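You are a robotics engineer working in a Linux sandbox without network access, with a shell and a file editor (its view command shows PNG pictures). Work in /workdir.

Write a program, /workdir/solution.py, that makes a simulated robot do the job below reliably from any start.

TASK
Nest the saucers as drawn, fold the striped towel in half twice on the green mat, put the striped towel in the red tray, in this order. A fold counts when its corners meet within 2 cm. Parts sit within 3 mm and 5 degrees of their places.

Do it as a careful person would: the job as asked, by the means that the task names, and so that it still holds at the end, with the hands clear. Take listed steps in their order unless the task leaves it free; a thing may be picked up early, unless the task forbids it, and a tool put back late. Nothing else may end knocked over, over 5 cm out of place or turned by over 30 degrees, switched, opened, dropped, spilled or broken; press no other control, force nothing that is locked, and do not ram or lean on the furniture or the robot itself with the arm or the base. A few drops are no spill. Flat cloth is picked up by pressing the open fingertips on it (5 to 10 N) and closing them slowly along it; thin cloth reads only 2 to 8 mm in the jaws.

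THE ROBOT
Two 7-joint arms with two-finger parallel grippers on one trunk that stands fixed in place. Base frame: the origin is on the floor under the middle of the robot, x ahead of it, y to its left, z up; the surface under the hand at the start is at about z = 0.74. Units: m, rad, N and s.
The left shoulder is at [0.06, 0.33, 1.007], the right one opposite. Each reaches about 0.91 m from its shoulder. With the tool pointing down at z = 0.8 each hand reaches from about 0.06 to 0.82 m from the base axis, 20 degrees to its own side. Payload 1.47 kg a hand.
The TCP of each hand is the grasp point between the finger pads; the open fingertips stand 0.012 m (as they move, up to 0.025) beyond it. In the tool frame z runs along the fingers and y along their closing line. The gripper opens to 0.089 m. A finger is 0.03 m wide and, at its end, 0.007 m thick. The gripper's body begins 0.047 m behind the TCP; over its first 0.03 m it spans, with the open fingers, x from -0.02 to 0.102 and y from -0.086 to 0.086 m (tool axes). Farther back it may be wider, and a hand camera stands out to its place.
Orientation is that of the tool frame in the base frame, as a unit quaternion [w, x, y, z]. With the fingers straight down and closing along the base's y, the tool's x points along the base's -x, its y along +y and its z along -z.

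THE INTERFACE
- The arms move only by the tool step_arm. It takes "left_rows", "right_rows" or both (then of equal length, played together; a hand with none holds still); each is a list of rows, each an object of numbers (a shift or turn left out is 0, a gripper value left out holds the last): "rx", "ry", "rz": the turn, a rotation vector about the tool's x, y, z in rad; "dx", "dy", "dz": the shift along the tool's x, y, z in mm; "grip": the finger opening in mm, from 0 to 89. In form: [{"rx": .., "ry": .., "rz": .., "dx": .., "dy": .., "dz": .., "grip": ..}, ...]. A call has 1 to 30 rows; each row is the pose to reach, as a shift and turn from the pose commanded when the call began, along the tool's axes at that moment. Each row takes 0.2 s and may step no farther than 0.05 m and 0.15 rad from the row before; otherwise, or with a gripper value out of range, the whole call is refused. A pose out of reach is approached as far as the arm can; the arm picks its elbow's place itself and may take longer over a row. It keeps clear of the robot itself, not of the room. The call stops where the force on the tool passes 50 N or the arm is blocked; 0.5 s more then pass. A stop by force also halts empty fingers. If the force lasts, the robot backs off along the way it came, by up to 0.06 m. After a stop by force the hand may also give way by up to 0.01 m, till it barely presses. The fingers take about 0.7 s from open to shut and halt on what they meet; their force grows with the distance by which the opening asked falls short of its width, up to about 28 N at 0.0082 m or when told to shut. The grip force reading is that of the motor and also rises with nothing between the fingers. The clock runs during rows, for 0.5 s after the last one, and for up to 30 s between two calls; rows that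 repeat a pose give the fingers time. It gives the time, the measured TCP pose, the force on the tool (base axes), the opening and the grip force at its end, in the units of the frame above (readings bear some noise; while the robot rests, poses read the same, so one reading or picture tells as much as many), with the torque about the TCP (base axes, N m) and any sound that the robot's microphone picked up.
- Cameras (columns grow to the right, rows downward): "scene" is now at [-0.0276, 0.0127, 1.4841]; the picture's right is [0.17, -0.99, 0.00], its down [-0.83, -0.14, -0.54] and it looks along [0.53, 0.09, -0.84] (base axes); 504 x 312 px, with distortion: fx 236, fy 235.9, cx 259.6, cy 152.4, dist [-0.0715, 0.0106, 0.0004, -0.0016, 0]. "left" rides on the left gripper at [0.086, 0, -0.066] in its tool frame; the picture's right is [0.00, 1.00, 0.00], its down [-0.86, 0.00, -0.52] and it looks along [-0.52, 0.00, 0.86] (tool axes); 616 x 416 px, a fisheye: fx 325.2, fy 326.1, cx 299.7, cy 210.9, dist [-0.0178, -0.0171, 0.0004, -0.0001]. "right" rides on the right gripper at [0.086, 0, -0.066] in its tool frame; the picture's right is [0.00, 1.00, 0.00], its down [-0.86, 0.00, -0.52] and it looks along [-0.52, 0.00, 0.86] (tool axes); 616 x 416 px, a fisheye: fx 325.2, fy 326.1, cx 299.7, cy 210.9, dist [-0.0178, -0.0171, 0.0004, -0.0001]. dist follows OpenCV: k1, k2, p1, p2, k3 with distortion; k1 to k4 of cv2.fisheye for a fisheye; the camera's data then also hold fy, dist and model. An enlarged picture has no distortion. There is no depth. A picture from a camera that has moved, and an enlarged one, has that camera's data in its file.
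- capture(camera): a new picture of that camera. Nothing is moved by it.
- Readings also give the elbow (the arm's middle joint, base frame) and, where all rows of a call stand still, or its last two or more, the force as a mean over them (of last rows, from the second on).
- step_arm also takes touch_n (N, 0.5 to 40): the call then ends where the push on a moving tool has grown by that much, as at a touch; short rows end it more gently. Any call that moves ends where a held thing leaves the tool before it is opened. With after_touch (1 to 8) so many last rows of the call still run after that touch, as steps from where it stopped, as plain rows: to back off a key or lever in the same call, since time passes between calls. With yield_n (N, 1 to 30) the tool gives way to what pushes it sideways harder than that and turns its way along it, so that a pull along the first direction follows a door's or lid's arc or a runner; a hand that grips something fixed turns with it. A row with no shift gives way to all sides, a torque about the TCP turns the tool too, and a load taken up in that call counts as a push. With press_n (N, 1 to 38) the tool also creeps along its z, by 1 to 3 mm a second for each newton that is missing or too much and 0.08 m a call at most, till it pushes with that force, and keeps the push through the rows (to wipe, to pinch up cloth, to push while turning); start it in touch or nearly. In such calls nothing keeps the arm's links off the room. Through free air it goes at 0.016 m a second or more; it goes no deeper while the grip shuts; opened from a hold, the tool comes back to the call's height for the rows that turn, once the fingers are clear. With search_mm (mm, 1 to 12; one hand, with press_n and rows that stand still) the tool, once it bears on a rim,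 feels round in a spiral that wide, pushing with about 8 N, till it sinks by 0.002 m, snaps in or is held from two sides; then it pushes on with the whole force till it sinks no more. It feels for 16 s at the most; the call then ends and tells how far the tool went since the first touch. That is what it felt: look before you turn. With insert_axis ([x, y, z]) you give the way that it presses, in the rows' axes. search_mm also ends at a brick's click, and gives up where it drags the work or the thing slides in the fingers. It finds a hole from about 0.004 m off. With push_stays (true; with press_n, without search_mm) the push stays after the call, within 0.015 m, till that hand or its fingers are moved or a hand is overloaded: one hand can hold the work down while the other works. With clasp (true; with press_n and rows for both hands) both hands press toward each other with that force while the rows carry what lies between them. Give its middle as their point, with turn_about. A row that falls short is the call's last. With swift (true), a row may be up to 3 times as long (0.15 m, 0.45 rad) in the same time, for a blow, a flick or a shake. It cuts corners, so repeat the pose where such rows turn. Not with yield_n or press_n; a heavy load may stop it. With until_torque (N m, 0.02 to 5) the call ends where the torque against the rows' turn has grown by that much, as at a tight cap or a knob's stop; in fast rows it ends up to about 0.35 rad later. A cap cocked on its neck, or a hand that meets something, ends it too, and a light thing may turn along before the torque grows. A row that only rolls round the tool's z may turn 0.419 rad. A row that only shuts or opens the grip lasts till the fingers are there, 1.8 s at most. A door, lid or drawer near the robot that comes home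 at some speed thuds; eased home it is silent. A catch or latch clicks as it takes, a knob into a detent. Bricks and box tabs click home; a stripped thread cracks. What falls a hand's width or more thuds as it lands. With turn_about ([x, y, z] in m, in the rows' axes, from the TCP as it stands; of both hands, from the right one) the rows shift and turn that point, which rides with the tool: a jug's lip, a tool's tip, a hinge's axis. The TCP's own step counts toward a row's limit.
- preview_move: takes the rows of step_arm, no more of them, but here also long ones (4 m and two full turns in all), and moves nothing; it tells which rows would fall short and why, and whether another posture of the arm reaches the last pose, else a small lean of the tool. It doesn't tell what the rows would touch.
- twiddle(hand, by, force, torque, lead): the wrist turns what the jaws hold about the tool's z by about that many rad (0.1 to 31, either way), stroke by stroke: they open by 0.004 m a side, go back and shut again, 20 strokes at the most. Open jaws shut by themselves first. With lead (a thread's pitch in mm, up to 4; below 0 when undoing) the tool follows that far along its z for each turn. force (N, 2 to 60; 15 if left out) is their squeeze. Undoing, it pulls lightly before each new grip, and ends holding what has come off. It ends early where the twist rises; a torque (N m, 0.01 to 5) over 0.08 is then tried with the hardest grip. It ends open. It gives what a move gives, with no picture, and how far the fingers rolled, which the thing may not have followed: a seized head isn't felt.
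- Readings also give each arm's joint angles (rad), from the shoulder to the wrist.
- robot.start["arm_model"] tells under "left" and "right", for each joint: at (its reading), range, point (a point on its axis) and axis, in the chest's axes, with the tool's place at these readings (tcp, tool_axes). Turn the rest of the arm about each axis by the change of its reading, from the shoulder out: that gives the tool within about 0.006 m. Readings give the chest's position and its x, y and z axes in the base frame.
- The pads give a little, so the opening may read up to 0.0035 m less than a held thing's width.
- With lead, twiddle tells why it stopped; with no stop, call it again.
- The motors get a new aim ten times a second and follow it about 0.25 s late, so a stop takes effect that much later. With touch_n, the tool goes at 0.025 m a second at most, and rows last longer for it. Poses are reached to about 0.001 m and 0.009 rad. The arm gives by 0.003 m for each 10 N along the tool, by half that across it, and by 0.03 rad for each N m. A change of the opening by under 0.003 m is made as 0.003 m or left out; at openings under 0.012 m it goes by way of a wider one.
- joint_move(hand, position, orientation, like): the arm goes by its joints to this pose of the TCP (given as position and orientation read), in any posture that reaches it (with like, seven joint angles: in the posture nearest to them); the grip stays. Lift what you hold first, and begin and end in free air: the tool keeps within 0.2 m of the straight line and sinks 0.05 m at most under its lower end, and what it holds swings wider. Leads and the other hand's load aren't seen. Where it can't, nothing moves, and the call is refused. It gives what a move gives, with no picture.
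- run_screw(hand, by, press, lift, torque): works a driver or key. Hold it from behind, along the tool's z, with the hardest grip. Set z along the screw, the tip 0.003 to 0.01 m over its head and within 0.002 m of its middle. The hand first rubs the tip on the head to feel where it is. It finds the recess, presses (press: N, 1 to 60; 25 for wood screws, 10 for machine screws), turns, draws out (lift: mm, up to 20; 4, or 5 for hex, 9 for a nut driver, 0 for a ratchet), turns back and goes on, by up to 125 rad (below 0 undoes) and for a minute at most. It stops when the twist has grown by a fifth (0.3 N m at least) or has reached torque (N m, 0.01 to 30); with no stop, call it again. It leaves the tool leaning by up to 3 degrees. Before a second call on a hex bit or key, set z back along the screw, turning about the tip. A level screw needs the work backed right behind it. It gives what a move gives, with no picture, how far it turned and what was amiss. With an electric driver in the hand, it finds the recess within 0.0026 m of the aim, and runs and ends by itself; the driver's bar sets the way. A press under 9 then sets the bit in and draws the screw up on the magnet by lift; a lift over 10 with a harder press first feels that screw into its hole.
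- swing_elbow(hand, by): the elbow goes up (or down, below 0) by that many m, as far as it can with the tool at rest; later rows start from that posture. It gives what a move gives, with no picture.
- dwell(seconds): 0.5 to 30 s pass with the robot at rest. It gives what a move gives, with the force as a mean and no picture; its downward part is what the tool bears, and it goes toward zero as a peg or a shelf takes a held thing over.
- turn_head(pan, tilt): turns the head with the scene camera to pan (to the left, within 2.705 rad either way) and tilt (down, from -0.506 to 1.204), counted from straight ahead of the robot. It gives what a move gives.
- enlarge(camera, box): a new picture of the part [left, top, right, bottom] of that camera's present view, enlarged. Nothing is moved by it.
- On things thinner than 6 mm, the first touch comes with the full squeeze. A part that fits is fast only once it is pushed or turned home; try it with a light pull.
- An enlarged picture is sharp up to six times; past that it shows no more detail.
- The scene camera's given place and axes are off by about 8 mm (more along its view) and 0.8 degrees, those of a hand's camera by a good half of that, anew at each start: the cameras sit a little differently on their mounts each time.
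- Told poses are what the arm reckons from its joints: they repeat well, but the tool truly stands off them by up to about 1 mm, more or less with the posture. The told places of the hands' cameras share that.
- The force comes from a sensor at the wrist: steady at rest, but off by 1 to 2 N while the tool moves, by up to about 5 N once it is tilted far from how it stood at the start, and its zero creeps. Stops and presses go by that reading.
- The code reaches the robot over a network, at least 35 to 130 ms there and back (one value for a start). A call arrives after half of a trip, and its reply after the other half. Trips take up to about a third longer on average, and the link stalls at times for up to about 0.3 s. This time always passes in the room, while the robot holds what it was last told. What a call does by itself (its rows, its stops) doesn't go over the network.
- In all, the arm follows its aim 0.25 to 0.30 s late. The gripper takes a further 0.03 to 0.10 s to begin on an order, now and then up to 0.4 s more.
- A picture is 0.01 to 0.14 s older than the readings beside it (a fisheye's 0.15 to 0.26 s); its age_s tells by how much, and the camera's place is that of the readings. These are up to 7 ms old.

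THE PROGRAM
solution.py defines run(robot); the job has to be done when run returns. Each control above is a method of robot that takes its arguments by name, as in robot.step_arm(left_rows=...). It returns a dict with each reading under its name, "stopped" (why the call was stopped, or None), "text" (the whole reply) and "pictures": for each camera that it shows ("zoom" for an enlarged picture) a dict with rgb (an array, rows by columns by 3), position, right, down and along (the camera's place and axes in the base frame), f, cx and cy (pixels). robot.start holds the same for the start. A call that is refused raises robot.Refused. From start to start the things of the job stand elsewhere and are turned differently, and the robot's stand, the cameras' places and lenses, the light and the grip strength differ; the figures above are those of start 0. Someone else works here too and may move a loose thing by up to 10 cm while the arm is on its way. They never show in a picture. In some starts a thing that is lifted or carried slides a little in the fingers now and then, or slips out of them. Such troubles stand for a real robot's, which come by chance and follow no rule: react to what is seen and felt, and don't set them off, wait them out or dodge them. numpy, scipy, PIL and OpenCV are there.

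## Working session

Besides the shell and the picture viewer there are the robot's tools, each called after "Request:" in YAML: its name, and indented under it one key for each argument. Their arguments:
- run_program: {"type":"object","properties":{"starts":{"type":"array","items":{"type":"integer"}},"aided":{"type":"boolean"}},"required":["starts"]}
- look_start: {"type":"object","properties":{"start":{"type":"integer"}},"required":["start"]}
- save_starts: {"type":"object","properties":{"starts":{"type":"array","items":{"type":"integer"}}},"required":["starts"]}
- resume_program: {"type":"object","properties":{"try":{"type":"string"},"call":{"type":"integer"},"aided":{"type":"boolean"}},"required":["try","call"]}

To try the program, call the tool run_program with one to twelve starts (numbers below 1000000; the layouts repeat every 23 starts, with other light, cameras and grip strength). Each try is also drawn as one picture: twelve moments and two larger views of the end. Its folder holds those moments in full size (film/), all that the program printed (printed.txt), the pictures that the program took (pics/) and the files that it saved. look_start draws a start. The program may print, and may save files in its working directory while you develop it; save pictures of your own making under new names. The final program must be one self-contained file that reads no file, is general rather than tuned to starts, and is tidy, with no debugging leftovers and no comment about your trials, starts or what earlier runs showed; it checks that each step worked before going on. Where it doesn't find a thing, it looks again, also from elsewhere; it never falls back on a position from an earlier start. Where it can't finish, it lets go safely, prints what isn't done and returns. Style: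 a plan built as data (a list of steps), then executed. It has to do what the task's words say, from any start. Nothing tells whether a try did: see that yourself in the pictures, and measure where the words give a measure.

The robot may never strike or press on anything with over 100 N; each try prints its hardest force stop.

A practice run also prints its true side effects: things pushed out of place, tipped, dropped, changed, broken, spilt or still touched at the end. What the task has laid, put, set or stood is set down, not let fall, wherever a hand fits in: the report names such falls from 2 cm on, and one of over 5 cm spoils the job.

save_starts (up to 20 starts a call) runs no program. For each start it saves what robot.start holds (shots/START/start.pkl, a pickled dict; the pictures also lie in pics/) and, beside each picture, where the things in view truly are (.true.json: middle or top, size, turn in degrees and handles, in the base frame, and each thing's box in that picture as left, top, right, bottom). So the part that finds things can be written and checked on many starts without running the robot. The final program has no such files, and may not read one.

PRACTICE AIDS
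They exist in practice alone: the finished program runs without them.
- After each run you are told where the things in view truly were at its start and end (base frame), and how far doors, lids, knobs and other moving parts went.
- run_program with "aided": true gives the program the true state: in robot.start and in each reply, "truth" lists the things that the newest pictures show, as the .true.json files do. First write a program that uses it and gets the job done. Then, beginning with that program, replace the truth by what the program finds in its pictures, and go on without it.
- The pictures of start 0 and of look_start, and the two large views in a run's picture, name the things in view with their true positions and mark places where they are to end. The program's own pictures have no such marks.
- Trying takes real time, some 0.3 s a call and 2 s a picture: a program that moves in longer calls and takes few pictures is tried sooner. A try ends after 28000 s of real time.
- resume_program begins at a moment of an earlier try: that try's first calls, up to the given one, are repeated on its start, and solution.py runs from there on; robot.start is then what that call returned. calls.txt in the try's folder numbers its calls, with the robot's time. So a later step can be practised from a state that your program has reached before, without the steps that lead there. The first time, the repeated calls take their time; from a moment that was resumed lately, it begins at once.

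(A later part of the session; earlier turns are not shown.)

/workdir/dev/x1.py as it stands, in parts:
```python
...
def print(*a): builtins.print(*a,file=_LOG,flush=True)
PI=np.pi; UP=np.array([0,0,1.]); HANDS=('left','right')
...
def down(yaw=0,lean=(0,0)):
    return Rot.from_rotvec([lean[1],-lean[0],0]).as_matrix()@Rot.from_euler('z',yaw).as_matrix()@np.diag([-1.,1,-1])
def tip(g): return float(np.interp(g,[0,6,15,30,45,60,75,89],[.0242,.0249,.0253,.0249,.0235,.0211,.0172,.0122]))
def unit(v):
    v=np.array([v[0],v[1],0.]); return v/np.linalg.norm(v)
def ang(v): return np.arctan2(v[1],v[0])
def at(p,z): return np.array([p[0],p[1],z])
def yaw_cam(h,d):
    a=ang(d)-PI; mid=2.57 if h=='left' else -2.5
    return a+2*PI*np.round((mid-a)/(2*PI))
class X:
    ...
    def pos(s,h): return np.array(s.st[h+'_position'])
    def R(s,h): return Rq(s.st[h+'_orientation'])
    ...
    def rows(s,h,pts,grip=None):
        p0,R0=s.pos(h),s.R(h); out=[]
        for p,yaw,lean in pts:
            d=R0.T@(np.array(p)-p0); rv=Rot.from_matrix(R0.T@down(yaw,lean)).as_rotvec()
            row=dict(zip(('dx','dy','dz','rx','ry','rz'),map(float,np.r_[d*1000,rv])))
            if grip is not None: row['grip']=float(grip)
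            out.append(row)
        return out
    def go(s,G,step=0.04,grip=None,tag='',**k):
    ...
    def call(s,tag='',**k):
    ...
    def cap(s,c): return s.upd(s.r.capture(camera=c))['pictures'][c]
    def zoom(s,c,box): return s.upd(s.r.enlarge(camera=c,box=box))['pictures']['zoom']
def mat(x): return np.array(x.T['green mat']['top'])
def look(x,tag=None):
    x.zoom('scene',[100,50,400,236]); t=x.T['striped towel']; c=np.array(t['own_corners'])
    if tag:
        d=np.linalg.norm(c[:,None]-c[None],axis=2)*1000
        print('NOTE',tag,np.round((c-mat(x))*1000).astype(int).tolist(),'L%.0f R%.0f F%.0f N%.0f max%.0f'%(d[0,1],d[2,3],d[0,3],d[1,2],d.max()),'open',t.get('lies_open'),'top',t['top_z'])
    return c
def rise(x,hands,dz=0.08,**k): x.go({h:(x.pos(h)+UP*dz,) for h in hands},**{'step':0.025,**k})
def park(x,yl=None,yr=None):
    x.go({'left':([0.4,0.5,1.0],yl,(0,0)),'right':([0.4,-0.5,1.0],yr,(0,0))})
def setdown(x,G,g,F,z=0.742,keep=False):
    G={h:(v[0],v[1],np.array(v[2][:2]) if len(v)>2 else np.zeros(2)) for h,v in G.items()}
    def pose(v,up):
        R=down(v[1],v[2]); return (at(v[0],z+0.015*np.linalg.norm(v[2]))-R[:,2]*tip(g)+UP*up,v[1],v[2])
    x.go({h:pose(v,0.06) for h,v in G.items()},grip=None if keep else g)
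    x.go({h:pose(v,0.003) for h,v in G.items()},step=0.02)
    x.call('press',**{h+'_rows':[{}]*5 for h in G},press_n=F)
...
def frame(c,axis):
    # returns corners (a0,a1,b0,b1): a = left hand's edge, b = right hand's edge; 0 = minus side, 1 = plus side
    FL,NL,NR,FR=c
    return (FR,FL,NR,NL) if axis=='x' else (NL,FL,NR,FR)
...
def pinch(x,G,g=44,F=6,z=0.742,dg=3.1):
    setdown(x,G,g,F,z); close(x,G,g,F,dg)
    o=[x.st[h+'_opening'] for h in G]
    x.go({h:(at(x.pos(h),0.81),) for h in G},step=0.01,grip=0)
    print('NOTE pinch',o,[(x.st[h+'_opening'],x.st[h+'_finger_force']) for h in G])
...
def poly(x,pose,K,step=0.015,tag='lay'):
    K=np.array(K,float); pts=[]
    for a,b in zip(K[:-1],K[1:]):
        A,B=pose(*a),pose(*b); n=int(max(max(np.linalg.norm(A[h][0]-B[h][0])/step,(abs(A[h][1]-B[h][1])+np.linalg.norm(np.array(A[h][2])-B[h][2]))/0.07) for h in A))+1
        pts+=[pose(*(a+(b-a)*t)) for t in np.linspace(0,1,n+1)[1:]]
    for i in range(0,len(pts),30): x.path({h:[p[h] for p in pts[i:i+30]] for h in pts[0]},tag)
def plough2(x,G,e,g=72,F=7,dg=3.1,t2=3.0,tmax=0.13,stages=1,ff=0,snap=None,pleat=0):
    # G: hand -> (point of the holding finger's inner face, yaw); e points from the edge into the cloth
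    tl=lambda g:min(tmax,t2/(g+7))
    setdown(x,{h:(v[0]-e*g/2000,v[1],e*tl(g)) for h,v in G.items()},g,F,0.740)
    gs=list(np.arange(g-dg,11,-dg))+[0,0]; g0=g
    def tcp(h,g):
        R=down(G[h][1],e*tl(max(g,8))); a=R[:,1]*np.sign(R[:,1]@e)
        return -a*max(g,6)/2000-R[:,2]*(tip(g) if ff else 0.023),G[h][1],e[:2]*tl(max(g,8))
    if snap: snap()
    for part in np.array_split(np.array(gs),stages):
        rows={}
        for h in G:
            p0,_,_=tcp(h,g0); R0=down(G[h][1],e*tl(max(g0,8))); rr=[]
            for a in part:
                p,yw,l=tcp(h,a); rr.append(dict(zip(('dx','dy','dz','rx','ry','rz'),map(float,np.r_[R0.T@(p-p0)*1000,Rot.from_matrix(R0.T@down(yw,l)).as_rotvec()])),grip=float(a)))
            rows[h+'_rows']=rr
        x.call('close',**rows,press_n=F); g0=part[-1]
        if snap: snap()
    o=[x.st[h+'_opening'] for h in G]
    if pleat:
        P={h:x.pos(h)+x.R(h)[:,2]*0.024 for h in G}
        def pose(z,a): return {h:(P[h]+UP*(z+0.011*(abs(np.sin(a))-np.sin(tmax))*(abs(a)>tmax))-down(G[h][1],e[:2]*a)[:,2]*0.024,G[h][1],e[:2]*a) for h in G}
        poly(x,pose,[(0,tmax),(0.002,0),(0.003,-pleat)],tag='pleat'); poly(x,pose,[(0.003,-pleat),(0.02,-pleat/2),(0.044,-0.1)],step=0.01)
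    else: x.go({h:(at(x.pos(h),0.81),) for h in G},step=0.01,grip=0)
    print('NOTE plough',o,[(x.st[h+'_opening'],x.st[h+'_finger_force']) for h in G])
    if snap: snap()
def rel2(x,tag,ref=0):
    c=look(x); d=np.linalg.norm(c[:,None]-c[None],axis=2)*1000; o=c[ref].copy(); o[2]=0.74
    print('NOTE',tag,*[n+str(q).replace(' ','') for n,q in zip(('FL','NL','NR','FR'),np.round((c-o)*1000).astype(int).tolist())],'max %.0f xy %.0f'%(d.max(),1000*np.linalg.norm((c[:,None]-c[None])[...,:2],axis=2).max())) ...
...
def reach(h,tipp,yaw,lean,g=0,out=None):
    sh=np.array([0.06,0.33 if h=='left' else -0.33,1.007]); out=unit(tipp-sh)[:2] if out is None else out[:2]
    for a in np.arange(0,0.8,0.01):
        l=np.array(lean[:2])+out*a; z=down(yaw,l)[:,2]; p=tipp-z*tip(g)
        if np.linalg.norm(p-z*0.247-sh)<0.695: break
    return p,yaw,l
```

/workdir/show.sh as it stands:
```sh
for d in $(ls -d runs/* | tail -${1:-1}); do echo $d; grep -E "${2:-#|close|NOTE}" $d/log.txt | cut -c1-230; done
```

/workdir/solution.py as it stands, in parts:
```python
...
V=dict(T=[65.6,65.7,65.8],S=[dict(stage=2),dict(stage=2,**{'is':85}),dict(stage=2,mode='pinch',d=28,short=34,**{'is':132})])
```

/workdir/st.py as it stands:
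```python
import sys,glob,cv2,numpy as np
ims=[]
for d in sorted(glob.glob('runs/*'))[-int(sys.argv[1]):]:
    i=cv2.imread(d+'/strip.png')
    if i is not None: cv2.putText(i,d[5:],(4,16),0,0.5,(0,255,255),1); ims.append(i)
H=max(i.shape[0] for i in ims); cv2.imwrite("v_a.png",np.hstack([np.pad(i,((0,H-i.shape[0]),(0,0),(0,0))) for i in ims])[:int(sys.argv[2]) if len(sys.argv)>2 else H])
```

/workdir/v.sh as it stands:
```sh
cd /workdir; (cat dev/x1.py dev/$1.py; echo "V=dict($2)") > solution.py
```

Request:
resume_program:
  try: "056_start6"
  call: 28
  aided: true

```text
start 6: the program ran to its end; ended at 93 s after 21 calls; force stops 0; side effects: none; picture: runs/060_start6/film.png
truly, at the start (base frame, m): blue mixing saucer middle [0.29, -0.413, 0.753], turned 78.0 degrees; green mixing saucer middle [0.463, -0.311, 0.755], turned -106.0 degrees; yellow mixing saucer middle [0.37, -0.28, 0.755], turned -143.0 degrees; orange mixing saucer middle [0.528, -0.409, 0.754], turned 123.0 degrees; red mixing saucer middle [0.392, -0.403, 0.755], turned 78.0 degrees; saucer lid middle [0.248, -0.294, 0.76], turned 140.0 degrees; striped towel middle [0.306, 0.424, 0.728], its own corners [[0.482, 0.558, 0.664], [0.184, 0.556, 0.632], [0.178, 0.246, 0.684], [0.431, 0.212, 0.744]], 78% lying open; green mat top [0.425, 0.05, 0.74], turned -90.0 degrees; linen tray top [0.625, 0.425, 0.744], turned -90.0 degrees; saucer board middle [0.425, -0.305, 0.743], turned -90.0 degrees; saucer stand middle [0.555, -0.257, 0.753], turned -90.0 degrees; red tray middle [0.625, 0.425, 0.752], turned -90.0 degrees
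truly, at the end (base frame, m): blue mixing saucer middle [0.29, -0.413, 0.753], turned 78.0 degrees; green mixing saucer middle [0.463, -0.311, 0.755], turned -106.0 degrees; yellow mixing saucer middle [0.37, -0.28, 0.755], turned -143.0 degrees; orange mixing saucer middle [0.528, -0.409, 0.754], turned 123.0 degrees; red mixing saucer middle [0.392, -0.403, 0.755], turned 78.0 degrees; saucer lid middle [0.248, -0.294, 0.76], turned 140.0 degrees; striped towel middle [0.445, -0.007, 0.746], its own corners [[0.408, 0.049, 0.748], [0.389, 0.018, 0.749], [0.369, -0.123, 0.744], [0.37, -0.121, 0.741]], 27% lying open; green mat top [0.425, 0.05, 0.74], turned -90.0 degrees; linen tray top [0.625, 0.425, 0.744], turned -90.0 degrees; saucer stand middle [0.555, -0.257, 0.753], turned -90.0 degrees; saucer board middle [0.425, -0.305, 0.743], turned -90.0 degrees
```

Request:
resume_program:
  try: "056_start6"
  call: 29
  aided: true

```text
start 6: the program ran to its end; ended at 107 s after 26 calls; force stops 0; side effects: none; picture: runs/061_start6/film.png
truly, at the start (base frame, m): blue mixing saucer middle [0.29, -0.413, 0.753], turned 78.0 degrees; green mixing saucer middle [0.463, -0.311, 0.755], turned -106.0 degrees; yellow mixing saucer middle [0.37, -0.28, 0.755], turned -143.0 degrees; orange mixing saucer middle [0.528, -0.409, 0.754], turned 123.0 degrees; red mixing saucer middle [0.392, -0.403, 0.755], turned 78.0 degrees; saucer lid middle [0.248, -0.294, 0.76], turned 140.0 degrees; striped towel middle [0.306, 0.424, 0.728], its own corners [[0.482, 0.558, 0.664], [0.184, 0.556, 0.632], [0.178, 0.246, 0.684], [0.431, 0.212, 0.744]], 78% lying open; green mat top [0.425, 0.05, 0.74], turned -90.0 degrees; linen tray top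 [0.625, 0.425, 0.744], turned -90.0 degrees; saucer board middle [0.425, -0.305, 0.743], turned -90.0 degrees; saucer stand middle [0.555, -0.257, 0.753], turned -90.0 degrees; red tray middle [0.625, 0.425, 0.752], turned -90.0 degrees
truly, at the end (base frame, m): blue mixing saucer middle [0.29, -0.413, 0.753], turned 78.0 degrees; green mixing saucer middle [0.463, -0.311, 0.755], turned -106.0 degrees; yellow mixing saucer middle [0.37, -0.28, 0.755], turned -143.0 degrees; orange mixing saucer middle [0.528, -0.409, 0.754], turned 123.0 degrees; red mixing saucer middle [0.392, -0.403, 0.755], turned 78.0 degrees; saucer lid middle [0.248, -0.294, 0.76], turned 140.0 degrees; striped towel middle [0.447, -0.025, 0.747], its own corners [[0.417, -0.008, 0.745], [0.419, -0.02, 0.747], [0.377, -0.115, 0.744], [0.378, -0.112, 0.741]], 24% lying open; green mat top [0.425, 0.05, 0.74], turned -90.0 degrees; linen tray top [0.625, 0.425, 0.744], turned -90.0 degrees; saucer board middle [0.425, -0.305, 0.743], turned -90.0 degrees; red tray middle [0.625, 0.425, 0.752], turned -90.0 degrees; saucer stand middle [0.555, -0.257, 0.753], turned -90.0 degrees
```

```bash
cd /workdir; sh show.sh 3 "#|NOTE" | cut -c1-130; python3 st.py 3
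```

```text
runs/059_start6
NOTE {'stage': 2}
NOTE f1 FL[7,424,1] NL[0,418,2] NR[0,0,4] FR[1,2,1] max 424 xy 424
NOTE plough [0.0032] [(0.0032, 27.7)]
NOTE up FL[26,423,1] NL[30,418,3] NR[0,0,4] FR[2,2,1] max 424 xy 424
NOTE mid FL[148,225,40] NL[137,233,84] NR[0,0,4] FR[2,2,1] max 282 xy 270
NOTE late FL[133,188,31] NL[120,153,49] NR[0,0,4] FR[2,3,1] max 232 xy 230
NOTE down FL[118,127,13] NL[106,95,21] NR[0,0,4] FR[1,3,1] max 174 xy 173
NOTE off FL[117,119,7] NL[107,82,27] NR[0,0,4] FR[-1,6,1] max 167 xy 167
NOTE free FL[117,119,7] NL[107,82,27] NR[0,0,4] FR[-1,6,1] max 167 xy 167
runs/060_start6
NOTE {'stage': 2, 'is': 85}
NOTE f1 FL[7,424,1] NL[0,418,2] NR[0,0,4] FR[1,2,1] max 424 xy 424
NOTE plough [0.004] [(0.0036, 27.7)]
NOTE up FL[31,412,29] NL[21,411,30] NR[0,0,4] FR[2,2,1] max 414 xy 413
NOTE mid FL[35,237,144] NL[26,237,142] NR[0,0,4] FR[2,2,1] max 277 xy 240
NOTE late FL[70,144,62] NL[26,132,89] NR[0,0,4] FR[2,2,1] max 170 xy 160
    # lay left hand out of reach, approached as far as the arm can: row 1 (row 1: joint 1 at its end (1 is at the shoulder); short
NOTE down FL[66,141,58] NL[25,130,87] NR[0,0,4] FR[2,2,1] max 165 xy 156
NOTE CRASH ^^^^^^^^^^^^^^^^^^^^^^^^^^^^^^^^^^^^^^^^^^^^^^^ |   File "solution.py", line 54, in call |     r=s.upd(s.r.step_arm(**k
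runs/061_start6
NOTE {'stage': 2, 'mode': 'pinch', 'd': 28, 'short': 34, 'is': 132}
NOTE f1 FL[7,424,1] NL[0,418,2] NR[0,0,4] FR[1,2,1] max 424 xy 424
NOTE pinch [0.0048] [(0.0044, 5.1)]
NOTE up FL[16,422,1] NL[16,418,3] NR[0,0,4] FR[1,2,1] max 422 xy 422
NOTE mid FL[97,225,56] NL[89,234,73] NR[0,0,4] FR[1,2,1] max 260 xy 250
NOTE late FL[74,143,19] NL[71,139,33] NR[0,0,4] FR[1,2,1] max 162 xy 161
NOTE down FL[43,109,5] NL[45,98,7] NR[0,0,4] FR[1,3,1] max 117 xy 117
NOTE off FL[40,107,5] NL[42,95,7] NR[0,0,4] FR[1,3,1] max 114 xy 114
NOTE free FL[40,107,5] NL[42,95,7] NR[0,0,4] FR[1,3,1] max 114 xy 114
```

View /workdir/v_a.png

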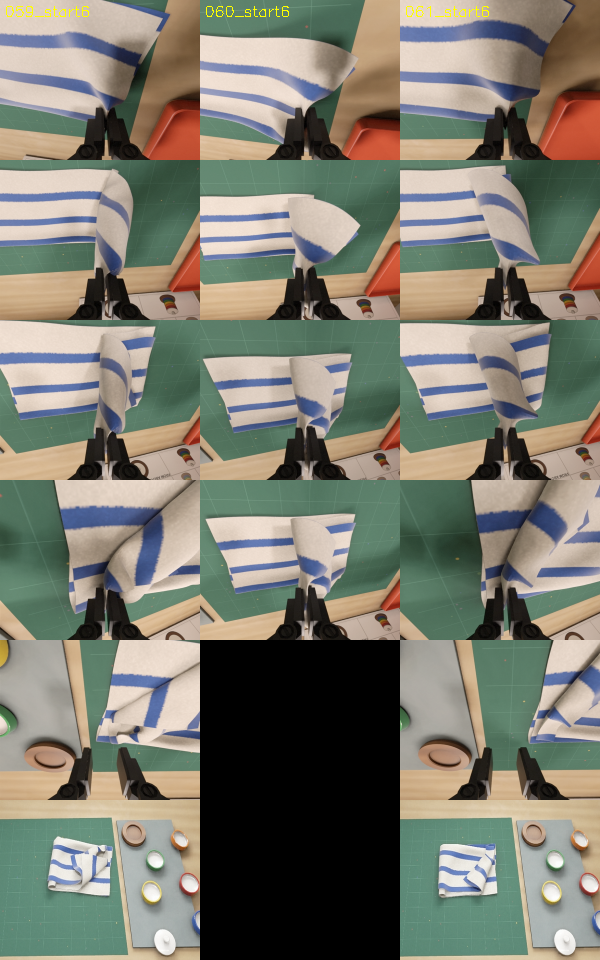

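```bash
cd /workdir; for d in runs/00[3-9]* runs/01* runs/02*; do f=$d/log.txt; [ -f $f ] || f=$d/printed.txt; echo "${d#runs/}: $(grep -E 'NOTE' $f 2>/dev/null | grep -E 'free|\{' | tail -2 | sed -E 's/\[\[.*\]\]//; s/NOTE //; s/open .*//' | cut -c1-90 | tr '\n' '|')"; done | cut -c1-170; wc -l dev/e[0-9].py dev/e1?.py | head -30 | tr '\n' ' '
```

```text
003_start0: 
004_start0: 
005_start9: 
006_start9: 
007_start9: 
008_start9: 
009_start9: 
010_start9: 
011_start9: 
012_start9: 
013_start9: 
014_start9: 
015_start9: 
016_start9: 
017_start9: 
018_start16: 
018_start5: 
018_start6: 
018_start9: 
019_start6: 
020_start6: 
021_start6: 
022_start6: f1 free  L298 R299 F8 N4 max299 |f2 free  L88 R18 F70 N56 max88 |
023_start6: 
024_start6: 
025_start6: f1 free  L6 R9 F422 N423 max425 |
026_start6: f1 free  L5 R8 F422 N421 max426 |f2 free  L13 R12 F31 N31 max36 |
027_start6: f1 free  L300 R297 F9 N4 max300 |f2 free  L33 R3 F32 N4 max33 |
028_start6: (1, {'touch': 0.02, 'drag': 0.06, 'step': 0.025}) hang FL [2, 16, 17] NL [-33, -3, 15] FR |(1, {'touch': 0.02, 'drag': 0.06, 'step': 0.025}) laid FL [27, 18, 
029_start6: 
   29 dev/e1.py    42 dev/e2.py    25 dev/e3.py    17 dev/e4.py    11 dev/e5.py    16 dev/e6.py    25 dev/e7.py    19 dev/e8.py    19 dev/e9.py    21 dev/e10.py    24 dev/e11.py    10 dev/e12.py    18 dev/e13.py    30 dev/e14.py    18 dev/e15.py    12 dev/e16.py    18 dev/e17.py    13 dev/e18.py    13 dev/e19.py   380 total 
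```

```bash
cd /workdir; cat dev/e13.py; echo ----; cat dev/e14.py | tail -16; for d in runs/026* runs/027* runs/028* runs/029* runs/03[01]*; do echo $d; grep NOTE $d/log.txt | tail -4 | cut -c1-190; done
```

```text
def run(robot):
    x=X(robot); x.cap('scene')
    c=look(x,'flat'); FL,NL,NR,FR=c; o=c.mean(0)
    u=unit(FL+NL-FR-NR); e=np.array([u[1],-u[0],0])
    yl,yr=yaw_cam('left',u),yaw_cam('right',-u)
    park(x,yl,yr)
    slide(x,{'left':(o+u*0.08,yl),'right':(o-u*0.08,yr)},{'left':(o+u*0.072,yl),'right':(o-u*0.072,yr)},step=0.001)
    x.cap('left');x.cap('right')
    park(x); look(x,'arch')
    yl,yr=yaw_cam('left',e),yaw_cam('right',-e)
    park(x,yl,yr)
    G={'left':(o+e*0.115,yl),'right':(o-e*0.115,yr)}
    setdown(x,G,70,7); x.cap('left');x.cap('right')
    x.call('close',**{h+'_rows':[{'grip':float(a)} for a in np.arange(67,35,-3.1)] for h in G},press_n=7)
    x.cap('left');x.cap('right')
    close(x,G,36,7)
    x.cap('left');x.cap('right'); look(x,'pinched')
    rise(x,G,0.21,step=0.012,grip=0,tag='close lift'); look(x,'hang'); x.cap('left');x.cap('right')
----
        c=look(x); FL,NL,NR,FR=c
        a=[((x.pos(h)-R)@u-(L-x.pos(h))@u)/2*1000 for h,L,R in(('left',FL,FR),('right',NL,NR))]
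        print('NOTE s',s,'g',g,'F',F,'apex',np.round(a,1),'op',o,[(x.st[h+'_opening'],x.st[h+'_finger_force']) for h in G],'top',x.T['striped towel']['top_z'])
        x.zoom('left',[190,200,410,350])
        rise(x,G,-0.036,step=0.01); x.call('open',**{h+'_rows':[{'grip':40}]*2 for h in G}); rise(x,G,0.05)
        FL,NL,NR,FR=look(x)
        k=1 if s<=0 else -1
        A,B=(FL,NL) if k>0 else (FR,NR)
        G={'left':(A-u*k*0.05-e*0.04,yl),'right':(B-u*k*0.05+e*0.04,yr)}
        slide(x,G,{h:(p+u*k*0.05,y) for h,(p,y) in G.items()},g=30,step=0.01)
        FL,NL,NR,FR=look(x); A,B=(FL,NL) if k<0 else (FR,NR)
        G={'left':(A+u*k*0.05-e*0.04,yl),'right':(B+u*k*0.05+e*0.04,yr)}
        slide(x,G,{h:(p-u*k*0.02,y) for h,(p,y) in G.items()},g=30,step=0.01)
        c=look(x,'reflat')
    park(x); look(x)
TESTS=[(0,30,7),(-55,30,7),(65,24,7),(-115,36,7),(110,30,7)]
runs/026_start6
NOTE f2 hang [[80, -94, 20], [78, -94, 15], [100, -120, 14], [109, -142, 35]] L5 R32 F58 N34 max61 open 0.09 top 0.969
NOTE f2 laid [[80, -72, 1], [74, -84, 1], [99, -102, 1], [104, -92, 6]] L13 R12 F32 N31 max36 open 0.26 top 0.778
NOTE f2 free [[80, -72, 1], [74, -84, 1], [99, -102, 1], [104, -92, 5]] L13 R12 F31 N31 max36 open 0.27 top 0.78
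NOTE end [[80, -72, 1], [74, -84, 1], [99, -102, 1], [104, -92, 5]] L13 R12 F31 N31 max36 open 0.27 top 0.78
runs/027_start6
NOTE f2 hang [[-70, 105, 30], [-105, 93, 26], [-102, 90, 17], [-80, 95, 16]] L37 R23 F20 N10 max38 open 0.11 top 0.91
NOTE f2 laid [[-17, 110, 1], [-43, 94, 6], [-40, 95, 4], [-42, 93, 4]] L31 R3 F30 N4 max31 open 0.26 top 0.769
NOTE f2 free [[-14, 111, 1], [-42, 95, 6], [-39, 96, 4], [-41, 94, 3]] L33 R3 F32 N4 max33 open 0.26 top 0.772
NOTE end [[-14, 111, 1], [-42, 95, 6], [-39, 96, 4], [-41, 94, 3]] L33 R3 F32 N4 max33 open 0.26 top 0.772
runs/028_start6
NOTE (-1, {'touch': 0.035, 'drag': 0.06, 'lean': 0.0, 'run': 0.9}) hang FL [3, 16, 16] NL [-22, 0, 15] FR [1, 1, 0] z 11 max 30
NOTE (-1, {'touch': 0.035, 'drag': 0.06, 'lean': 0.0, 'run': 0.9}) laid FL [-6, 15, 4] NL [-27, 1, 0] FR [3, 3, 1] z 1 max 30
NOTE (1, {'touch': 0.02, 'drag': 0.06, 'step': 0.025}) hang FL [2, 16, 17] NL [-33, -3, 15] FR [1, -1, 1] z 10 max 40
NOTE (1, {'touch': 0.02, 'drag': 0.06, 'step': 0.025}) laid FL [27, 18, -1] NL [10, 1, 3] FR [-2, -7, -1] z 2 max 38
runs/029_start6
NOTE (2, 0.2, 0.2) F -1.8 1.8 op 0.0028 0.002 FL [27, 12, 14] NL [-1, -1, 10] FR [8, -4, 0] z 28 max 33
NOTE (2, -0.2, -0.2) F -1.1 1.1 op 0.0028 0.002 FL [22, 10, 20] NL [-24, -2, 18] FR [1, -4, 2] z 21 max 48
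NOTE (-6, 0, 0) F 0.1 0.0 op 0.0028 0.002 FL [12, 8, 15] NL [-40, -5, 11] FR [1, -1, 1] z 24 max 54
NOTE (3, 0, 0) F -0.5 0.6 op 0.0028 0.002 FL [12, 9, 13] NL [-26, -2, 11] FR [1, -1, 0] z 24 max 40
runs/030_start6
NOTE hang FL [37, 6, 10] NL [0, -6, 9] FR [28, -1, 3] z 19 max 39
NOTE + laid FL [17, 5, -4] NL [7, -8, 1] FR [1, -5, -2] z 5 max 19
NOTE - laid FL [-48, 19, 3] NL [-34, 3, 0] FR [-16, 2, 1] z 1 max 52
NOTE free FL [-48, 19, 3] NL [-35, 3, 0] FR [-17, 2, 1] z 1 max 52
runs/031_start6
NOTE hang FL [100, 95, 21] NL [83, 83, 19] FR [215, -1, 0] z 1 max 215
NOTE + laid FL [93, 114, 0] NL [89, 104, 1] FR [171, -24, 0] z 1 max 173
NOTE - laid FL [53, 127, 3] NL [56, 114, 0] FR [170, -55, 0] z 1 max 216
NOTE free FL [53, 127, 3] NL [56, 114, 0] FR [170, -54, 0] z 1 max 216
```

```bash
cd /workdir; cat > dev/e41.py <<'E'
EX=np.array([1.,0,0]); EY=np.array([0,1.,0])
def finger(p,e,yw,a,g,side=(0,0)):
    l=e[:2]*a+np.array(side[:2]); R=down(yw,l); y=R[:,1]*np.sign(down(yw)[:,1]@e)
    return p+y*g/2000-R[:,2]*tip(g),yw,l
def attip(p,yw,l): return p-down(yw,l)[:,2]*0.024,yw,np.array(l[:2])
def fold2(x,v,ims):
    FL,NL,NR,FR=rel2(x,'f1'); e=unit(FL+FR-NL-NR); u=np.cross(UP,e); o=at((NL+NR)/2,0.74); d=v['d']/1000; A,B='left','right'
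    def snap(t,c=B): ims.append(x.zoom(c,[130,70,470,342])['rgb']); rel2(x,t)
    ya,yb=yaw_cam(A,u),yaw_cam(B,-u); g=v['g']; a=v['a']
    def Q(s,t,z): return o+(e*s+u*t+UP*z)/1000
    plough2(x,{A:(Q(v['d']-3,v['ic'],0),ya)},e,v['d']+12,8,t2=2.5,tmax=0.15)
    PA=x.pos(A)+x.R(A)[:,2]*0.024; sA=(PA-o)@e*1000; tA=(PA-o)@u*1000
    x.go({A:attip(Q(sA+v['As'],tA-v['At'],v['Az']),ya,e*v['Aa']-u*v['Al'])},step=0.012)
    s,t,z=v['Bs'],v['Bt'],v['Bz']
    x.go({B:finger(Q(s-70,t-20,z+80),e,yb,a,g)},grip=g); x.go({B:finger(Q(s-45,t,z+48),e,yb,a,g)},step=0.02); snap('before')
    x.go({B:finger(Q(s,t,z),e,yb,a,g)},step=0.012,tag='in'); snap('in')
    x.go({B:finger(Q(s+v['Bs2'],v['io'],z),e,yb,a,g)},step=0.008,tag='trace'); snap('traced')
    gs=[g-(g-4)*k for k in (.2,.4,.6,.8,1,1,1)]; rows=x.rows(B,[finger(Q(s+v['Bs2'],v['io'],z),e,yb,a,q) for q in gs])
    for r,q in zip(rows,gs): r['grip']=float(q if q>12 else 0)
    x.call('close',right_rows=rows); snap('closed'); print('NOTE op',x.st['right_opening'],x.st['right_finger_force'])
    c=look(x); M=(c[1]+c[2])/2; PB=x.pos(B)+x.R(B)[:,2]*0.024; dep=(PB-M)@x.R(B)[:,2]*1000; lat=(PB-M)@u*1000; print('NOTE depth',dep,'lat',lat)
    sB,tB,zB=(PB-o)@e*1000,(PB-o)@u*1000,(PB[2]-0.74)*1000; F=(FL+FR)/2; S=(F-o)@e*1000; t1=(F-o)@u*1000+lat; l=v['lean']; zr=v['zr']; H=v['H']; SB=S-dep-v['short']; SA=S-v['shortA']
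    def pose(s0,t0,z0,a0,l0,s1,t1,z1,a1): return {A:reach(A,Q(s0,t0,z0),ya,e*a0-u*l0,out=EX),B:reach(B,Q(s1,t1,z1),yb,e*a1,out=EX)}
    K=[(sA+v['As'],tA-v['At'],v['Az'],v['Aa'],v['Al'],sB,tB,zB,a),(70,tA-8,H*.85,0,0.1,60,t1,H*.8,0.45),(S/2,tA-4,H,-0.1,0,S/2,t1,H,0),(SA-50,tA-4,H*.75,-l*.7,0,SB-50,t1,H*.75,-l*.7),(SA-10,tA-3,zr+18,-l,0,SB-10,t1,zr+18,-l),(SA,tA-3,zr,-l,0,SB,t1,zr,-l)]
    poly(x,pose,K,step=0.012); snap('down')
    x.call('open',**{h+'_rows':[{'grip':30}]*2 for h in HANDS})
    poly(x,pose,[K[-1],(SA,tA-3,11,0.1,0,SB+12,t1,zr,0),(SA+55,tA-3,10,0.1,0,SB+55,t1,zr,0)],step=0.008); rise(x,HANDS,0.04); snap('off')
    park(x); rel2(x,'free'); ims.append(x.zoom('scene',[190,90,350,218])['rgb'])
def main(robot):
    v=dict(io=24,ic=185,d=33,g=80,a=0.8,As=15,At=22,Az=90,Aa=0.3,Al=0.3,Bs=28,Bs2=0,Bt=85,Bz=8,lean=0.4,zr=16,H=100,short=5,shortA=28)
    k=int(np.argmin(np.abs(np.array(V['T'])-robot.start['time']))); v.update(V['S'][k]); print('NOTE',V['S'][k])
    x=X(robot); x.cap('scene'); ims=[]
    try: fold2(x,v,ims)
    finally:
        ims=[cv2.resize((255*(i/255.)**0.7).astype(np.uint8),(200,160),interpolation=cv2.INTER_AREA) for i in ims]; ims+=[ims[0]*0]*(-len(ims)%2); n=len(ims)//2
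        cv2.imwrite('strip.png',np.hstack([np.vstack(ims[:n]),np.vstack(ims[n:])])[...,::-1])
E
sh v.sh e41 "T=[62.5],S=[dict()]"
```

```text
(no output)
```

Request:
resume_program:
  try: "046_start6"
  call: 31
  aided: true

```text
start 6: the program ran to its end; ended at 89 s after 24 calls; force stops 0; side effects: brush towel is still touched; picture: runs/062_start6/film.png
truly, at the start (base frame, m): blue mixing saucer middle [0.29, -0.413, 0.753], turned 78.0 degrees; green mixing saucer middle [0.463, -0.311, 0.755], turned -106.0 degrees; yellow mixing saucer middle [0.37, -0.28, 0.755], turned -143.0 degrees; orange mixing saucer middle [0.528, -0.409, 0.754], turned 123.0 degrees; red mixing saucer middle [0.392, -0.403, 0.755], turned 78.0 degrees; saucer lid middle [0.248, -0.294, 0.76], turned 140.0 degrees; striped towel middle [0.306, 0.424, 0.728], its own corners [[0.482, 0.558, 0.664], [0.184, 0.556, 0.632], [0.178, 0.246, 0.684], [0.431, 0.212, 0.744]], 78% lying open; green mat top [0.425, 0.05, 0.74], turned -90.0 degrees; linen tray top [0.625, 0.425, 0.744], turned -90.0 degrees; saucer board middle [0.425, -0.305, 0.743], turned -90.0 degrees; saucer stand middle [0.555, -0.257, 0.753], turned -90.0 degrees; red tray middle [0.625, 0.425, 0.752], turned -90.0 degrees
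truly, at the end (base frame, m): blue mixing saucer middle [0.29, -0.413, 0.753], turned 78.0 degrees; green mixing saucer middle [0.463, -0.311, 0.755], turned -106.0 degrees; yellow mixing saucer middle [0.37, -0.28, 0.755], turned -143.0 degrees; orange mixing saucer middle [0.528, -0.409, 0.754], turned 123.0 degrees; red mixing saucer middle [0.392, -0.403, 0.755], turned 78.0 degrees; saucer lid middle [0.248, -0.294, 0.76], turned 140.0 degrees; striped towel middle [0.46, -0.004, 0.762], its own corners [[0.611, -0.092, 0.741], [0.32, -0.072, 0.741], [0.328, -0.075, 0.743], [0.607, -0.091, 0.743]], 42% lying open; green mat top [0.425, 0.05, 0.74], turned -90.0 degrees; linen tray top [0.625, 0.425, 0.744], turned -90.0 degrees; saucer board middle [0.425, -0.305, 0.743], turned -90.0 degrees; saucer stand middle [0.555, -0.257, 0.753], turned -90.0 degrees
```

Request:
resume_program:
  try: "046_start18"
  call: 31
  aided: true

```text
start 18: the program ran to its end; ended at 89 s after 19 calls; force stops 0; side effects: brush towel is still touched; picture: runs/063_start18/film.png
truly, at the start (base frame, m): blue mixing saucer middle [0.681, -0.308, 0.755], turned -4.0 degrees; green mixing saucer middle [0.431, -0.349, 0.755], turned -90.0 degrees; yellow mixing saucer middle [0.552, -0.143, 0.753], turned 69.0 degrees; orange mixing saucer middle [0.608, -0.303, 0.755], turned -90.0 degrees; red mixing saucer middle [0.521, -0.284, 0.755], turned -11.0 degrees; saucer lid middle [0.41, -0.181, 0.76], turned -141.0 degrees; striped towel middle [0.456, 0.402, 0.738], its own corners [[0.626, 0.605, 0.741], [0.329, 0.624, 0.723], [0.325, 0.209, 0.691], [0.587, 0.184, 0.744]], 95% lying open; green mat top [0.575, 0.1, 0.74], turned -90.0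 degrees; linen tray top [0.775, 0.475, 0.744], turned -90.0 degrees; saucer board middle [0.575, -0.255, 0.743], turned -90.0 degrees; saucer stand middle [0.705, -0.207, 0.753], turned -90.0 degrees
truly, at the end (base frame, m): blue mixing saucer middle [0.681, -0.308, 0.755], turned -4.0 degrees; green mixing saucer middle [0.431, -0.349, 0.755], turned -90.0 degrees; yellow mixing saucer middle [0.552, -0.143, 0.753], turned 69.0 degrees; orange mixing saucer middle [0.608, -0.303, 0.755], turned -90.0 degrees; red mixing saucer middle [0.521, -0.284, 0.755], turned -11.0 degrees; saucer lid middle [0.41, -0.181, 0.76], turned -141.0 degrees; striped towel middle [0.54, 0.0, 0.762], its own corners [[0.689, -0.093, 0.741], [0.39, -0.072, 0.741], [0.396, -0.063, 0.743], [0.687, -0.079, 0.743]], 41% lying open; linen tray top [0.775, 0.475, 0.744], turned -90.0 degrees; saucer board middle [0.575, -0.255, 0.743], turned -90.0 degrees; saucer stand middle [0.705, -0.207, 0.753], turned -90.0 degrees
```

```bash
cd /workdir; sh show.sh 2 "#|NOTE" | cut -c1-190; python3 st.py 2
```

```text
runs/062_start6
NOTE {}
NOTE f1 FL[0,0,1] NL[-299,-14,1] NR[-296,-15,1] FR[-1,2,3] max 299 xy 299
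NOTE plough [0.0032] [(0.0032, 27.6)]
NOTE before FL[0,0,1] NL[-301,14,1] NR[-301,17,3] FR[-4,1,3] max 301 xy 301
NOTE in FL[0,0,1] NL[-297,36,1] NR[-293,41,3] FR[-4,1,3] max 299 xy 299
NOTE traced FL[0,0,1] NL[-283,11,1] NR[-278,8,1] FR[-4,1,3] max 283 xy 283
    # close right hand out of reach, approached as far as the arm can: row 3 (row 3: the arm would meet the robot's body; short by 0.005 m and 0.0 rad)
NOTE closed FL[0,0,1] NL[-291,21,1] NR[-283,17,3] FR[-4,1,3] max 292 xy 292
NOTE op 0.0344 0.1
NOTE depth 11.643174888179301 lat -11.76621255650736
    # lay right hand out of reach, approached as far as the arm can: row 1 (row 1: the arm would meet the robot's body; short by 0.011 m and 0.052 rad)
runs/063_start18
NOTE {}
NOTE f1 FL[0,0,1] NL[-298,-7,1] NR[-289,-9,1] FR[-1,15,3] max 298 xy 298
NOTE plough [0.0053] [(0.0027, 28.2)]
NOTE before FL[0,0,1] NL[-299,21,1] NR[-293,30,3] FR[-2,14,3] max 300 xy 300
    # in right hand out of reach, approached as far as the arm can: row 1 (row 1: the arm would meet the other arm; short by 0.011 m and 0.0 rad)
NOTE in FL[0,0,1] NL[-299,21,1] NR[-293,29,3] FR[-2,14,3] max 300 xy 300
    # trace right hand out of reach, approached as far as the arm can: row 5 (row 5: the arm would meet the other arm; short by 0.007 m and 0.0 rad)
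NOTE traced FL[0,0,1] NL[-299,21,1] NR[-293,30,3] FR[-2,14,3] max 300 xy 300
```

View /workdir/v_a.png

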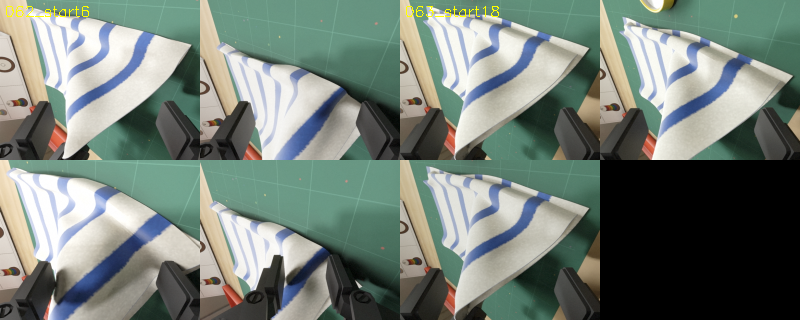

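```bash
cd /workdir; tail -8 dev/e33.py | cut -c1-260; cat > dev/e42.py <<'E'
EX=np.array([1.,0,0]); EY=np.array([0,1.,0])
def cxm(m): return min(max(m[0]-0.045,0.45),m[0]+0.04)
def onmat(x):
    m=mat(x); FL,NL,NR,FR=look(x); e=unit(FR-NR); u=np.array([-e[1],e[0],0])
    p=FR-e*0.15+u*0.03; q=np.array([cxm(m),np.clip(0,m[1]-0.025,m[1]+0.025)-0.18,0])
    setdown(x,{'right':(p,yaw_cam('right',u))},89,6); z=x.pos('right')[2]
    k=p+(q-p)*np.array([1,0.55,0])
    x.go({'right':(at(k,z),-PI/2)},step=0.02,press_n=6); x.go({'right':(at(q,z),-PI/2)},step=0.02,press_n=6); rise(x,['right'],0.12)
def crease(x,v,ims):
    park(x,yaw_cam('left',EY),yaw_cam('right',EX)); FL,NL,NR,FR=rel2(x,'flat',2); e=unit(FL-NL); u=np.cross(UP,e); h='left'
    G={h:(NL-u*v['io']/1000+e*v['dc']/1000,yaw_cam(h,u))}
    plough2(x,G,e,v['dc']+10,7,t2=1.4,tmax=0.09,lift=False)
    x.call('open',left_rows=[{'grip':40}]*2); rise(x,[h],0.05); ims.append(x.zoom(h,[130,70,470,342])['rgb'])
def fold1(x,v,ims):
    m=mat(x); sg=1; far,near=('right','left')
    park(x,*[yaw_cam(h,EX if h==far else -EX) for h in HANDS])
    c=rel2(x,'creased',2); a0,a1,b0,b1=frame(c,'x'); u=unit(a1+b1-a0-b0); e=np.cross(u,UP); fi=v['fi']; b=u*v['b1']/1000; o=c.mean(0)
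    G={far:(o+e*(((a0+a1)/2-o)@e-fi)+b,yaw_cam(far,e)),near:(o+e*(((b0+b1)/2-o)@e+0.02)+b,yaw_cam(near,-e))}
    l=np.linalg.norm(reach(far,at(G[far][0],0.742),G[far][1],(0,0),out=e)[2])
    G[far]=(*G[far],e*l); pinch(x,G)
    P={h:x.pos(h)+x.R(h)[:,2]*0.024 for h in G}; z0=P[near][2]-0.74; C=(P[far]+P[near])/2; th=ang(P[far]-P[near]); half=(0.28-fi)/2; h0=np.linalg.norm(P[far]-P[near])/2
    cx=cxm(m)-(fi-0.02)/2
    def pose(y,z,a,cx,r,hf):
        ee=np.array([np.cos(r),np.sin(r),0])
        return {h:reach(h,np.array([cx,y,0.74+z])+ee*k*hf,yaw_cam(h,ee*k),-EY*sg*a,out=EX) for h,k in ((far,1),(near,-1))}
    y0=-sg*0.09; y1=y0+sg*v['run']
    poly(x,pose,[(C[1],z0,0,C[0],th,h0),(C[1],0.15,0,C[0],th,h0),((C[1]+y0)/2,0.222,0,cx,0,half),(y0,0.222,0,cx,0,half)],step=0.015); rel2(x,'hang',2)
    poly(x,pose,[(y0,0.222,0,cx,0,half),(y0+sg*0.01,0.205,0,cx,0,half),(y1,0.008,v['ll'],cx,0,half)],step=0.012); print('NOTE lean',round(l,2),h0,half)
    x.call('open',**{h+'_rows':[{'grip':25}]*2 for h in G}); x.go({h:(x.pos(h)-x.R(h)[:,2]*0.07,) for h in G},step=0.02)
    park(x,yaw_cam('left',EY),yaw_cam('right',-EY)); ims.append(x.zoom('scene',[190,110,370,254])['rgb'])
def fold2(x,v,ims):
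    FL,NL,NR,FR=rel2(x,'f1'); e=unit(FL+FR-NL-NR); u=np.cross(UP,e); o=at((NL+NR)/2,0.74); A,B='left','right'
    def snap(t=None,c=B):
        ims.append(x.zoom(c,[170,120,430,328])['rgb'])
        if t: rel2(x,t)
    ya,yb=yaw_cam(A,u),yaw_cam(B,-u)
    def Q(s,t,z): return o+(e*s+u*t+UP*z)/1000
    plough2(x,{A:(Q(v['d']-6,v['ic'],0),ya),B:(Q(v['dB'],v['io'],0),yb)},e,v['d']+12,v['F'],t2=2.5,tmax=0.15,stages=2,snap=snap); rel2(x,'up')
    P={h:x.pos(h)+x.R(h)[:,2]*0.024 for h in HANDS}; yw={A:ya,B:yb}
    F=(FL+FR)/2; lat=(F-o)@u; S={h:(F-P[h])@e-v[k]/1000 for h,k in ((A,'shortA'),(B,'short'))}; H=0.10; l=v['lean']; zr=v['zr']/1000
    def pose(f,s,z,a): return {h:reach(h,at(P[h]+e*(f*S[h]+s)+u*lat*f,0.74+z),yw[h],e[:2]*a,out=EX) for h in HANDS}
    poly(x,pose,[(0,0,.046,0.12),(0,0.04,H*0.85,0),(.5,0,H,-0.1),(1,-0.05,H*0.75,-l*0.7),(1,-0.01,zr+0.018,-l),(1,0,zr,-l)],step=0.012); snap('down')
    x.call('open',**{h+'_rows':[{'grip':30}]*2 for h in HANDS})
    poly(x,pose,[(1,0,zr,-l),(1,0.005,zr,0),(1,0.055,zr,0.1)],step=0.008); rise(x,HANDS,0.04); snap()
    park(x); rel2(x,'free'); ims.append(x.zoom('scene',[190,90,350,218])['rgb'])
def main(robot):
    v=dict(stage=0,io=22,dc=42,fi=0.025,b1=0,run=0.21,ll=0.3,ic=170,d=33,dB=22,F=7,lean=0.4,zr=14,short=24,shortA=28)
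    k=int(np.argmin(np.abs(np.array(V['T'])-robot.start['time']))); v.update(V['S'][k]); print('NOTE',V['S'][k])
    x=X(robot); x.cap('scene'); ims=[]
    try:
        if v['stage']<1: robot.turn_head(pan=0.0,tilt=0.95); park(x,None,-PI/2); x.cap('scene'); onmat(x)
        if v['stage']<2: crease(x,v,ims); fold1(x,v,ims)
        fold2(x,v,ims)
    finally:
        ims=[cv2.resize((255*(i/255.)**0.7).astype(np.uint8),(200,160),interpolation=cv2.INTER_AREA) for i in ims]; ims+=[ims[0]*0]*(-len(ims)%2); n=len(ims)//2
        cv2.imwrite('strip.png',np.hstack([np.vstack(ims[:n]),np.vstack(ims[n:])])[...,::-1])
E
python3 - <<'E'
s=open('/workdir/dev/x1.py').read()
s=s.replace("snap=None,pleat=0):","snap=None,pleat=0,lift=True):").replace("    else: x.go({h:(at(x.pos(h),0.81),) for h in G},step=0.01,grip=0)\n    print('NOTE plough'","    elif lift: x.go({h:(at(x.pos(h),0.81),) for h in G},step=0.01,grip=0)\n    print('NOTE plough'")
open('/workdir/dev/x1.py','w').write(s)
E
sh v.sh e42 "T=[0],S=[dict()]"
```

```text
    cv2.imwrite('strip.png',np.vstack([cv2.resize((255*(i/255.)**0.7).astype(np.uint8),(250,200),interpolation=cv2.INTER_AREA) for i in ims])[...,::-1])
def main(robot):
    v=dict(sg=1,io=20,ic=168,d=35,F=7,t2=3.3,tmax=0.15,lean=0.3,H=0.105,short=22,og=30,drag=0.05,hd=0.06,zr=0.010,stage=0,fi=0.04,run=0.225,ll=0.1); v.update(V); print('NOTE',V)
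    x=X(robot); x.cap('scene')
    if v['stage']<1:
        robot.turn_head(pan=0.0,tilt=0.95); park(x,None,-PI/2); x.cap('scene'); onmat(x)
    if v['stage']<2: fold1(x,v)
    fold2(x,v)
```

Request:
run_program:
  starts: [6,18]
  aided: true

```text
start 6: the program ran to its end; ended at 115 s after 59 calls; force stops 0; side effects: none; picture: runs/064_start6/film.png
truly, at the start (base frame, m): blue mixing saucer middle [0.29, -0.413, 0.753], turned 78.0 degrees; green mixing saucer middle [0.463, -0.311, 0.755], turned -106.0 degrees; yellow mixing saucer middle [0.37, -0.28, 0.755], turned -143.0 degrees; orange mixing saucer middle [0.528, -0.409, 0.754], turned 123.0 degrees; red mixing saucer middle [0.392, -0.403, 0.755], turned 78.0 degrees; saucer lid middle [0.248, -0.294, 0.76], turned 140.0 degrees; striped towel middle [0.306, 0.424, 0.728], its own corners [[0.482, 0.558, 0.664], [0.184, 0.556, 0.632], [0.178, 0.246, 0.684], [0.431, 0.212, 0.744]], 78% lying open; green mat top [0.425, 0.05, 0.74], turned -90.0 degrees; linen tray top [0.625, 0.425, 0.744], turned -90.0 degrees; saucer board middle [0.425, -0.305, 0.743], turned -90.0 degrees; saucer stand middle [0.555, -0.257, 0.753], turned -90.0 degrees; red tray middle [0.625, 0.425, 0.752], turned -90.0 degrees
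truly, at the end (base frame, m): blue mixing saucer middle [0.29, -0.413, 0.753], turned 78.0 degrees; green mixing saucer middle [0.463, -0.311, 0.755], turned -106.0 degrees; yellow mixing saucer middle [0.37, -0.28, 0.755], turned -143.0 degrees; orange mixing saucer middle [0.528, -0.409, 0.754], turned 123.0 degrees; red mixing saucer middle [0.392, -0.403, 0.755], turned 78.0 degrees; saucer lid middle [0.248, -0.294, 0.76], turned 140.0 degrees; striped towel middle [0.521, 0.04, 0.745], its own corners [[0.59, -0.062, 0.741], [0.585, -0.057, 0.746], [0.587, -0.068, 0.745], [0.589, -0.059, 0.743]], 26% lying open; green mat top [0.425, 0.05, 0.74], turned -90.0 degrees; linen tray top [0.625, 0.425, 0.744], turned -90.0 degrees; saucer board middle [0.425, -0.305, 0.743], turned -90.0 degrees; red tray middle [0.625, 0.425, 0.752], turned -90.0 degrees; saucer stand middle [0.555, -0.257, 0.753], turned -90.0 degrees

start 18: the program ran to its end; ended at 125 s after 59 calls; force stops 0; side effects: none; picture: runs/064_start18/film.png
truly, at the start (base frame, m): blue mixing saucer middle [0.681, -0.308, 0.755], turned -4.0 degrees; green mixing saucer middle [0.431, -0.349, 0.755], turned -90.0 degrees; yellow mixing saucer middle [0.552, -0.143, 0.753], turned 69.0 degrees; orange mixing saucer middle [0.608, -0.303, 0.755], turned -90.0 degrees; red mixing saucer middle [0.521, -0.284, 0.755], turned -11.0 degrees; saucer lid middle [0.41, -0.181, 0.76], turned -141.0 degrees; striped towel middle [0.456, 0.402, 0.738], its own corners [[0.626, 0.605, 0.741], [0.329, 0.624, 0.723], [0.325, 0.209, 0.691], [0.587, 0.184, 0.744]], 95% lying open; green mat top [0.575, 0.1, 0.74], turned -90.0 degrees; linen tray top [0.775, 0.475, 0.744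], turned -90.0 degrees; saucer board middle [0.575, -0.255, 0.743], turned -90.0 degrees; saucer stand middle [0.705, -0.207, 0.753], turned -90.0 degrees
truly, at the end (base frame, m): blue mixing saucer middle [0.681, -0.308, 0.755], turned -4.0 degrees; green mixing saucer middle [0.431, -0.349, 0.755], turned -90.0 degrees; yellow mixing saucer middle [0.552, -0.144, 0.753], turned 71.0 degrees; orange mixing saucer middle [0.608, -0.303, 0.755], turned -90.0 degrees; red mixing saucer middle [0.521, -0.284, 0.755], turned -11.0 degrees; saucer lid middle [0.41, -0.181, 0.76], turned -141.0 degrees; striped towel middle [0.605, 0.036, 0.745], its own corners [[0.674, -0.061, 0.741], [0.668, -0.061, 0.746], [0.679, -0.07, 0.743], [0.668, -0.064, 0.743]], 28% lying open; green mat top [0.575, 0.1, 0.74], turned -90.0 degrees; linen tray top [0.775, 0.475, 0.744], turned -90.0 degrees; saucer board middle [0.575, -0.255, 0.743], turned -90.0 degrees
```

```bash
cd /workdir; sh show.sh 2 "#|NOTE" | cut -c1-150; python3 st.py 2
```

```text
runs/064_start18
NOTE {}
NOTE flat FL[284,430,1] NL[-13,422,1] NR[0,0,2] FR[290,8,4] max 515 xy 515
NOTE plough [0.0032] [(0.0032, 6.7)]
NOTE creased FL[286,426,1] NL[11,415,1] NR[0,0,2] FR[292,4,4] max 513 xy 513
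NOTE pinch [0.0032, 0.0023] [(0.0023, 27.9), (0.0023, 6.6)]
NOTE hang FL[287,5,24] NL[-5,7,27] NR[0,0,29] FR[274,-1,28] max 292 xy 292
NOTE lean 0.09 0.12065764037522685 0.1275
    #  left hand out of reach, approached as far as the arm can: row 2 (row 2: the arm would meet the other arm; short by 0.01 m and 0.0 rad)
    #  right hand out of reach, approached as far as the arm can: row 2 (row 2: the arm would meet the other arm; short by 0.009 m and 0.0 rad)
NOTE f1 FL[0,0,1] NL[-299,2,5] NR[-296,-5,4] FR[-6,-4,7] max 299 xy 299
NOTE plough [0.0061, 0.0027] [(0.0032, 28.2), (0.0023, 28.1)]
NOTE up FL[0,0,1] NL[-275,-1,55] NR[-274,-8,55] FR[-6,-3,7] max 280 xy 275
NOTE down FL[0,0,1] NL[-19,-1,29] NR[-18,-9,28] FR[-6,-3,5] max 34 xy 20
NOTE free FL[0,0,1] NL[-6,0,6] NR[5,-9,3] FR[-6,-3,3] max 15 xy 14
runs/064_start6
NOTE {}
NOTE flat FL[214,439,2] NL[-6,422,1] NR[0,0,2] FR[296,25,4] max 499 xy 499
NOTE plough [0.004] [(0.004, 5.2)]
NOTE creased FL[216,434,2] NL[24,412,1] NR[0,0,2] FR[297,19,4] max 485 xy 485
NOTE pinch [0.0024, 0.0024] [(0.0024, 28.3), (0.0024, 28.2)]
NOTE hang FL[291,17,24] NL[1,8,29] NR[0,0,31] FR[279,8,29] max 292 xy 291
NOTE lean 0.0 0.10078448994756695 0.1275
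NOTE f1 FL[0,0,1] NL[-296,5,11] NR[-287,-6,3] FR[-9,-4,7] max 296 xy 296
NOTE plough [0.0056, 0.0064] [(0.0048, 3.7), (0.0024, 28.0)]
NOTE up FL[0,0,1] NL[-270,7,58] NR[-269,-3,57] FR[-8,0,8] max 276 xy 270
NOTE down FL[0,0,1] NL[-19,5,27] NR[-19,-5,26] FR[-3,3,9] max 33 xy 20
NOTE free FL[0,0,1] NL[-5,5,6] NR[-3,-6,5] FR[-1,3,3] max 11 xy 11
```

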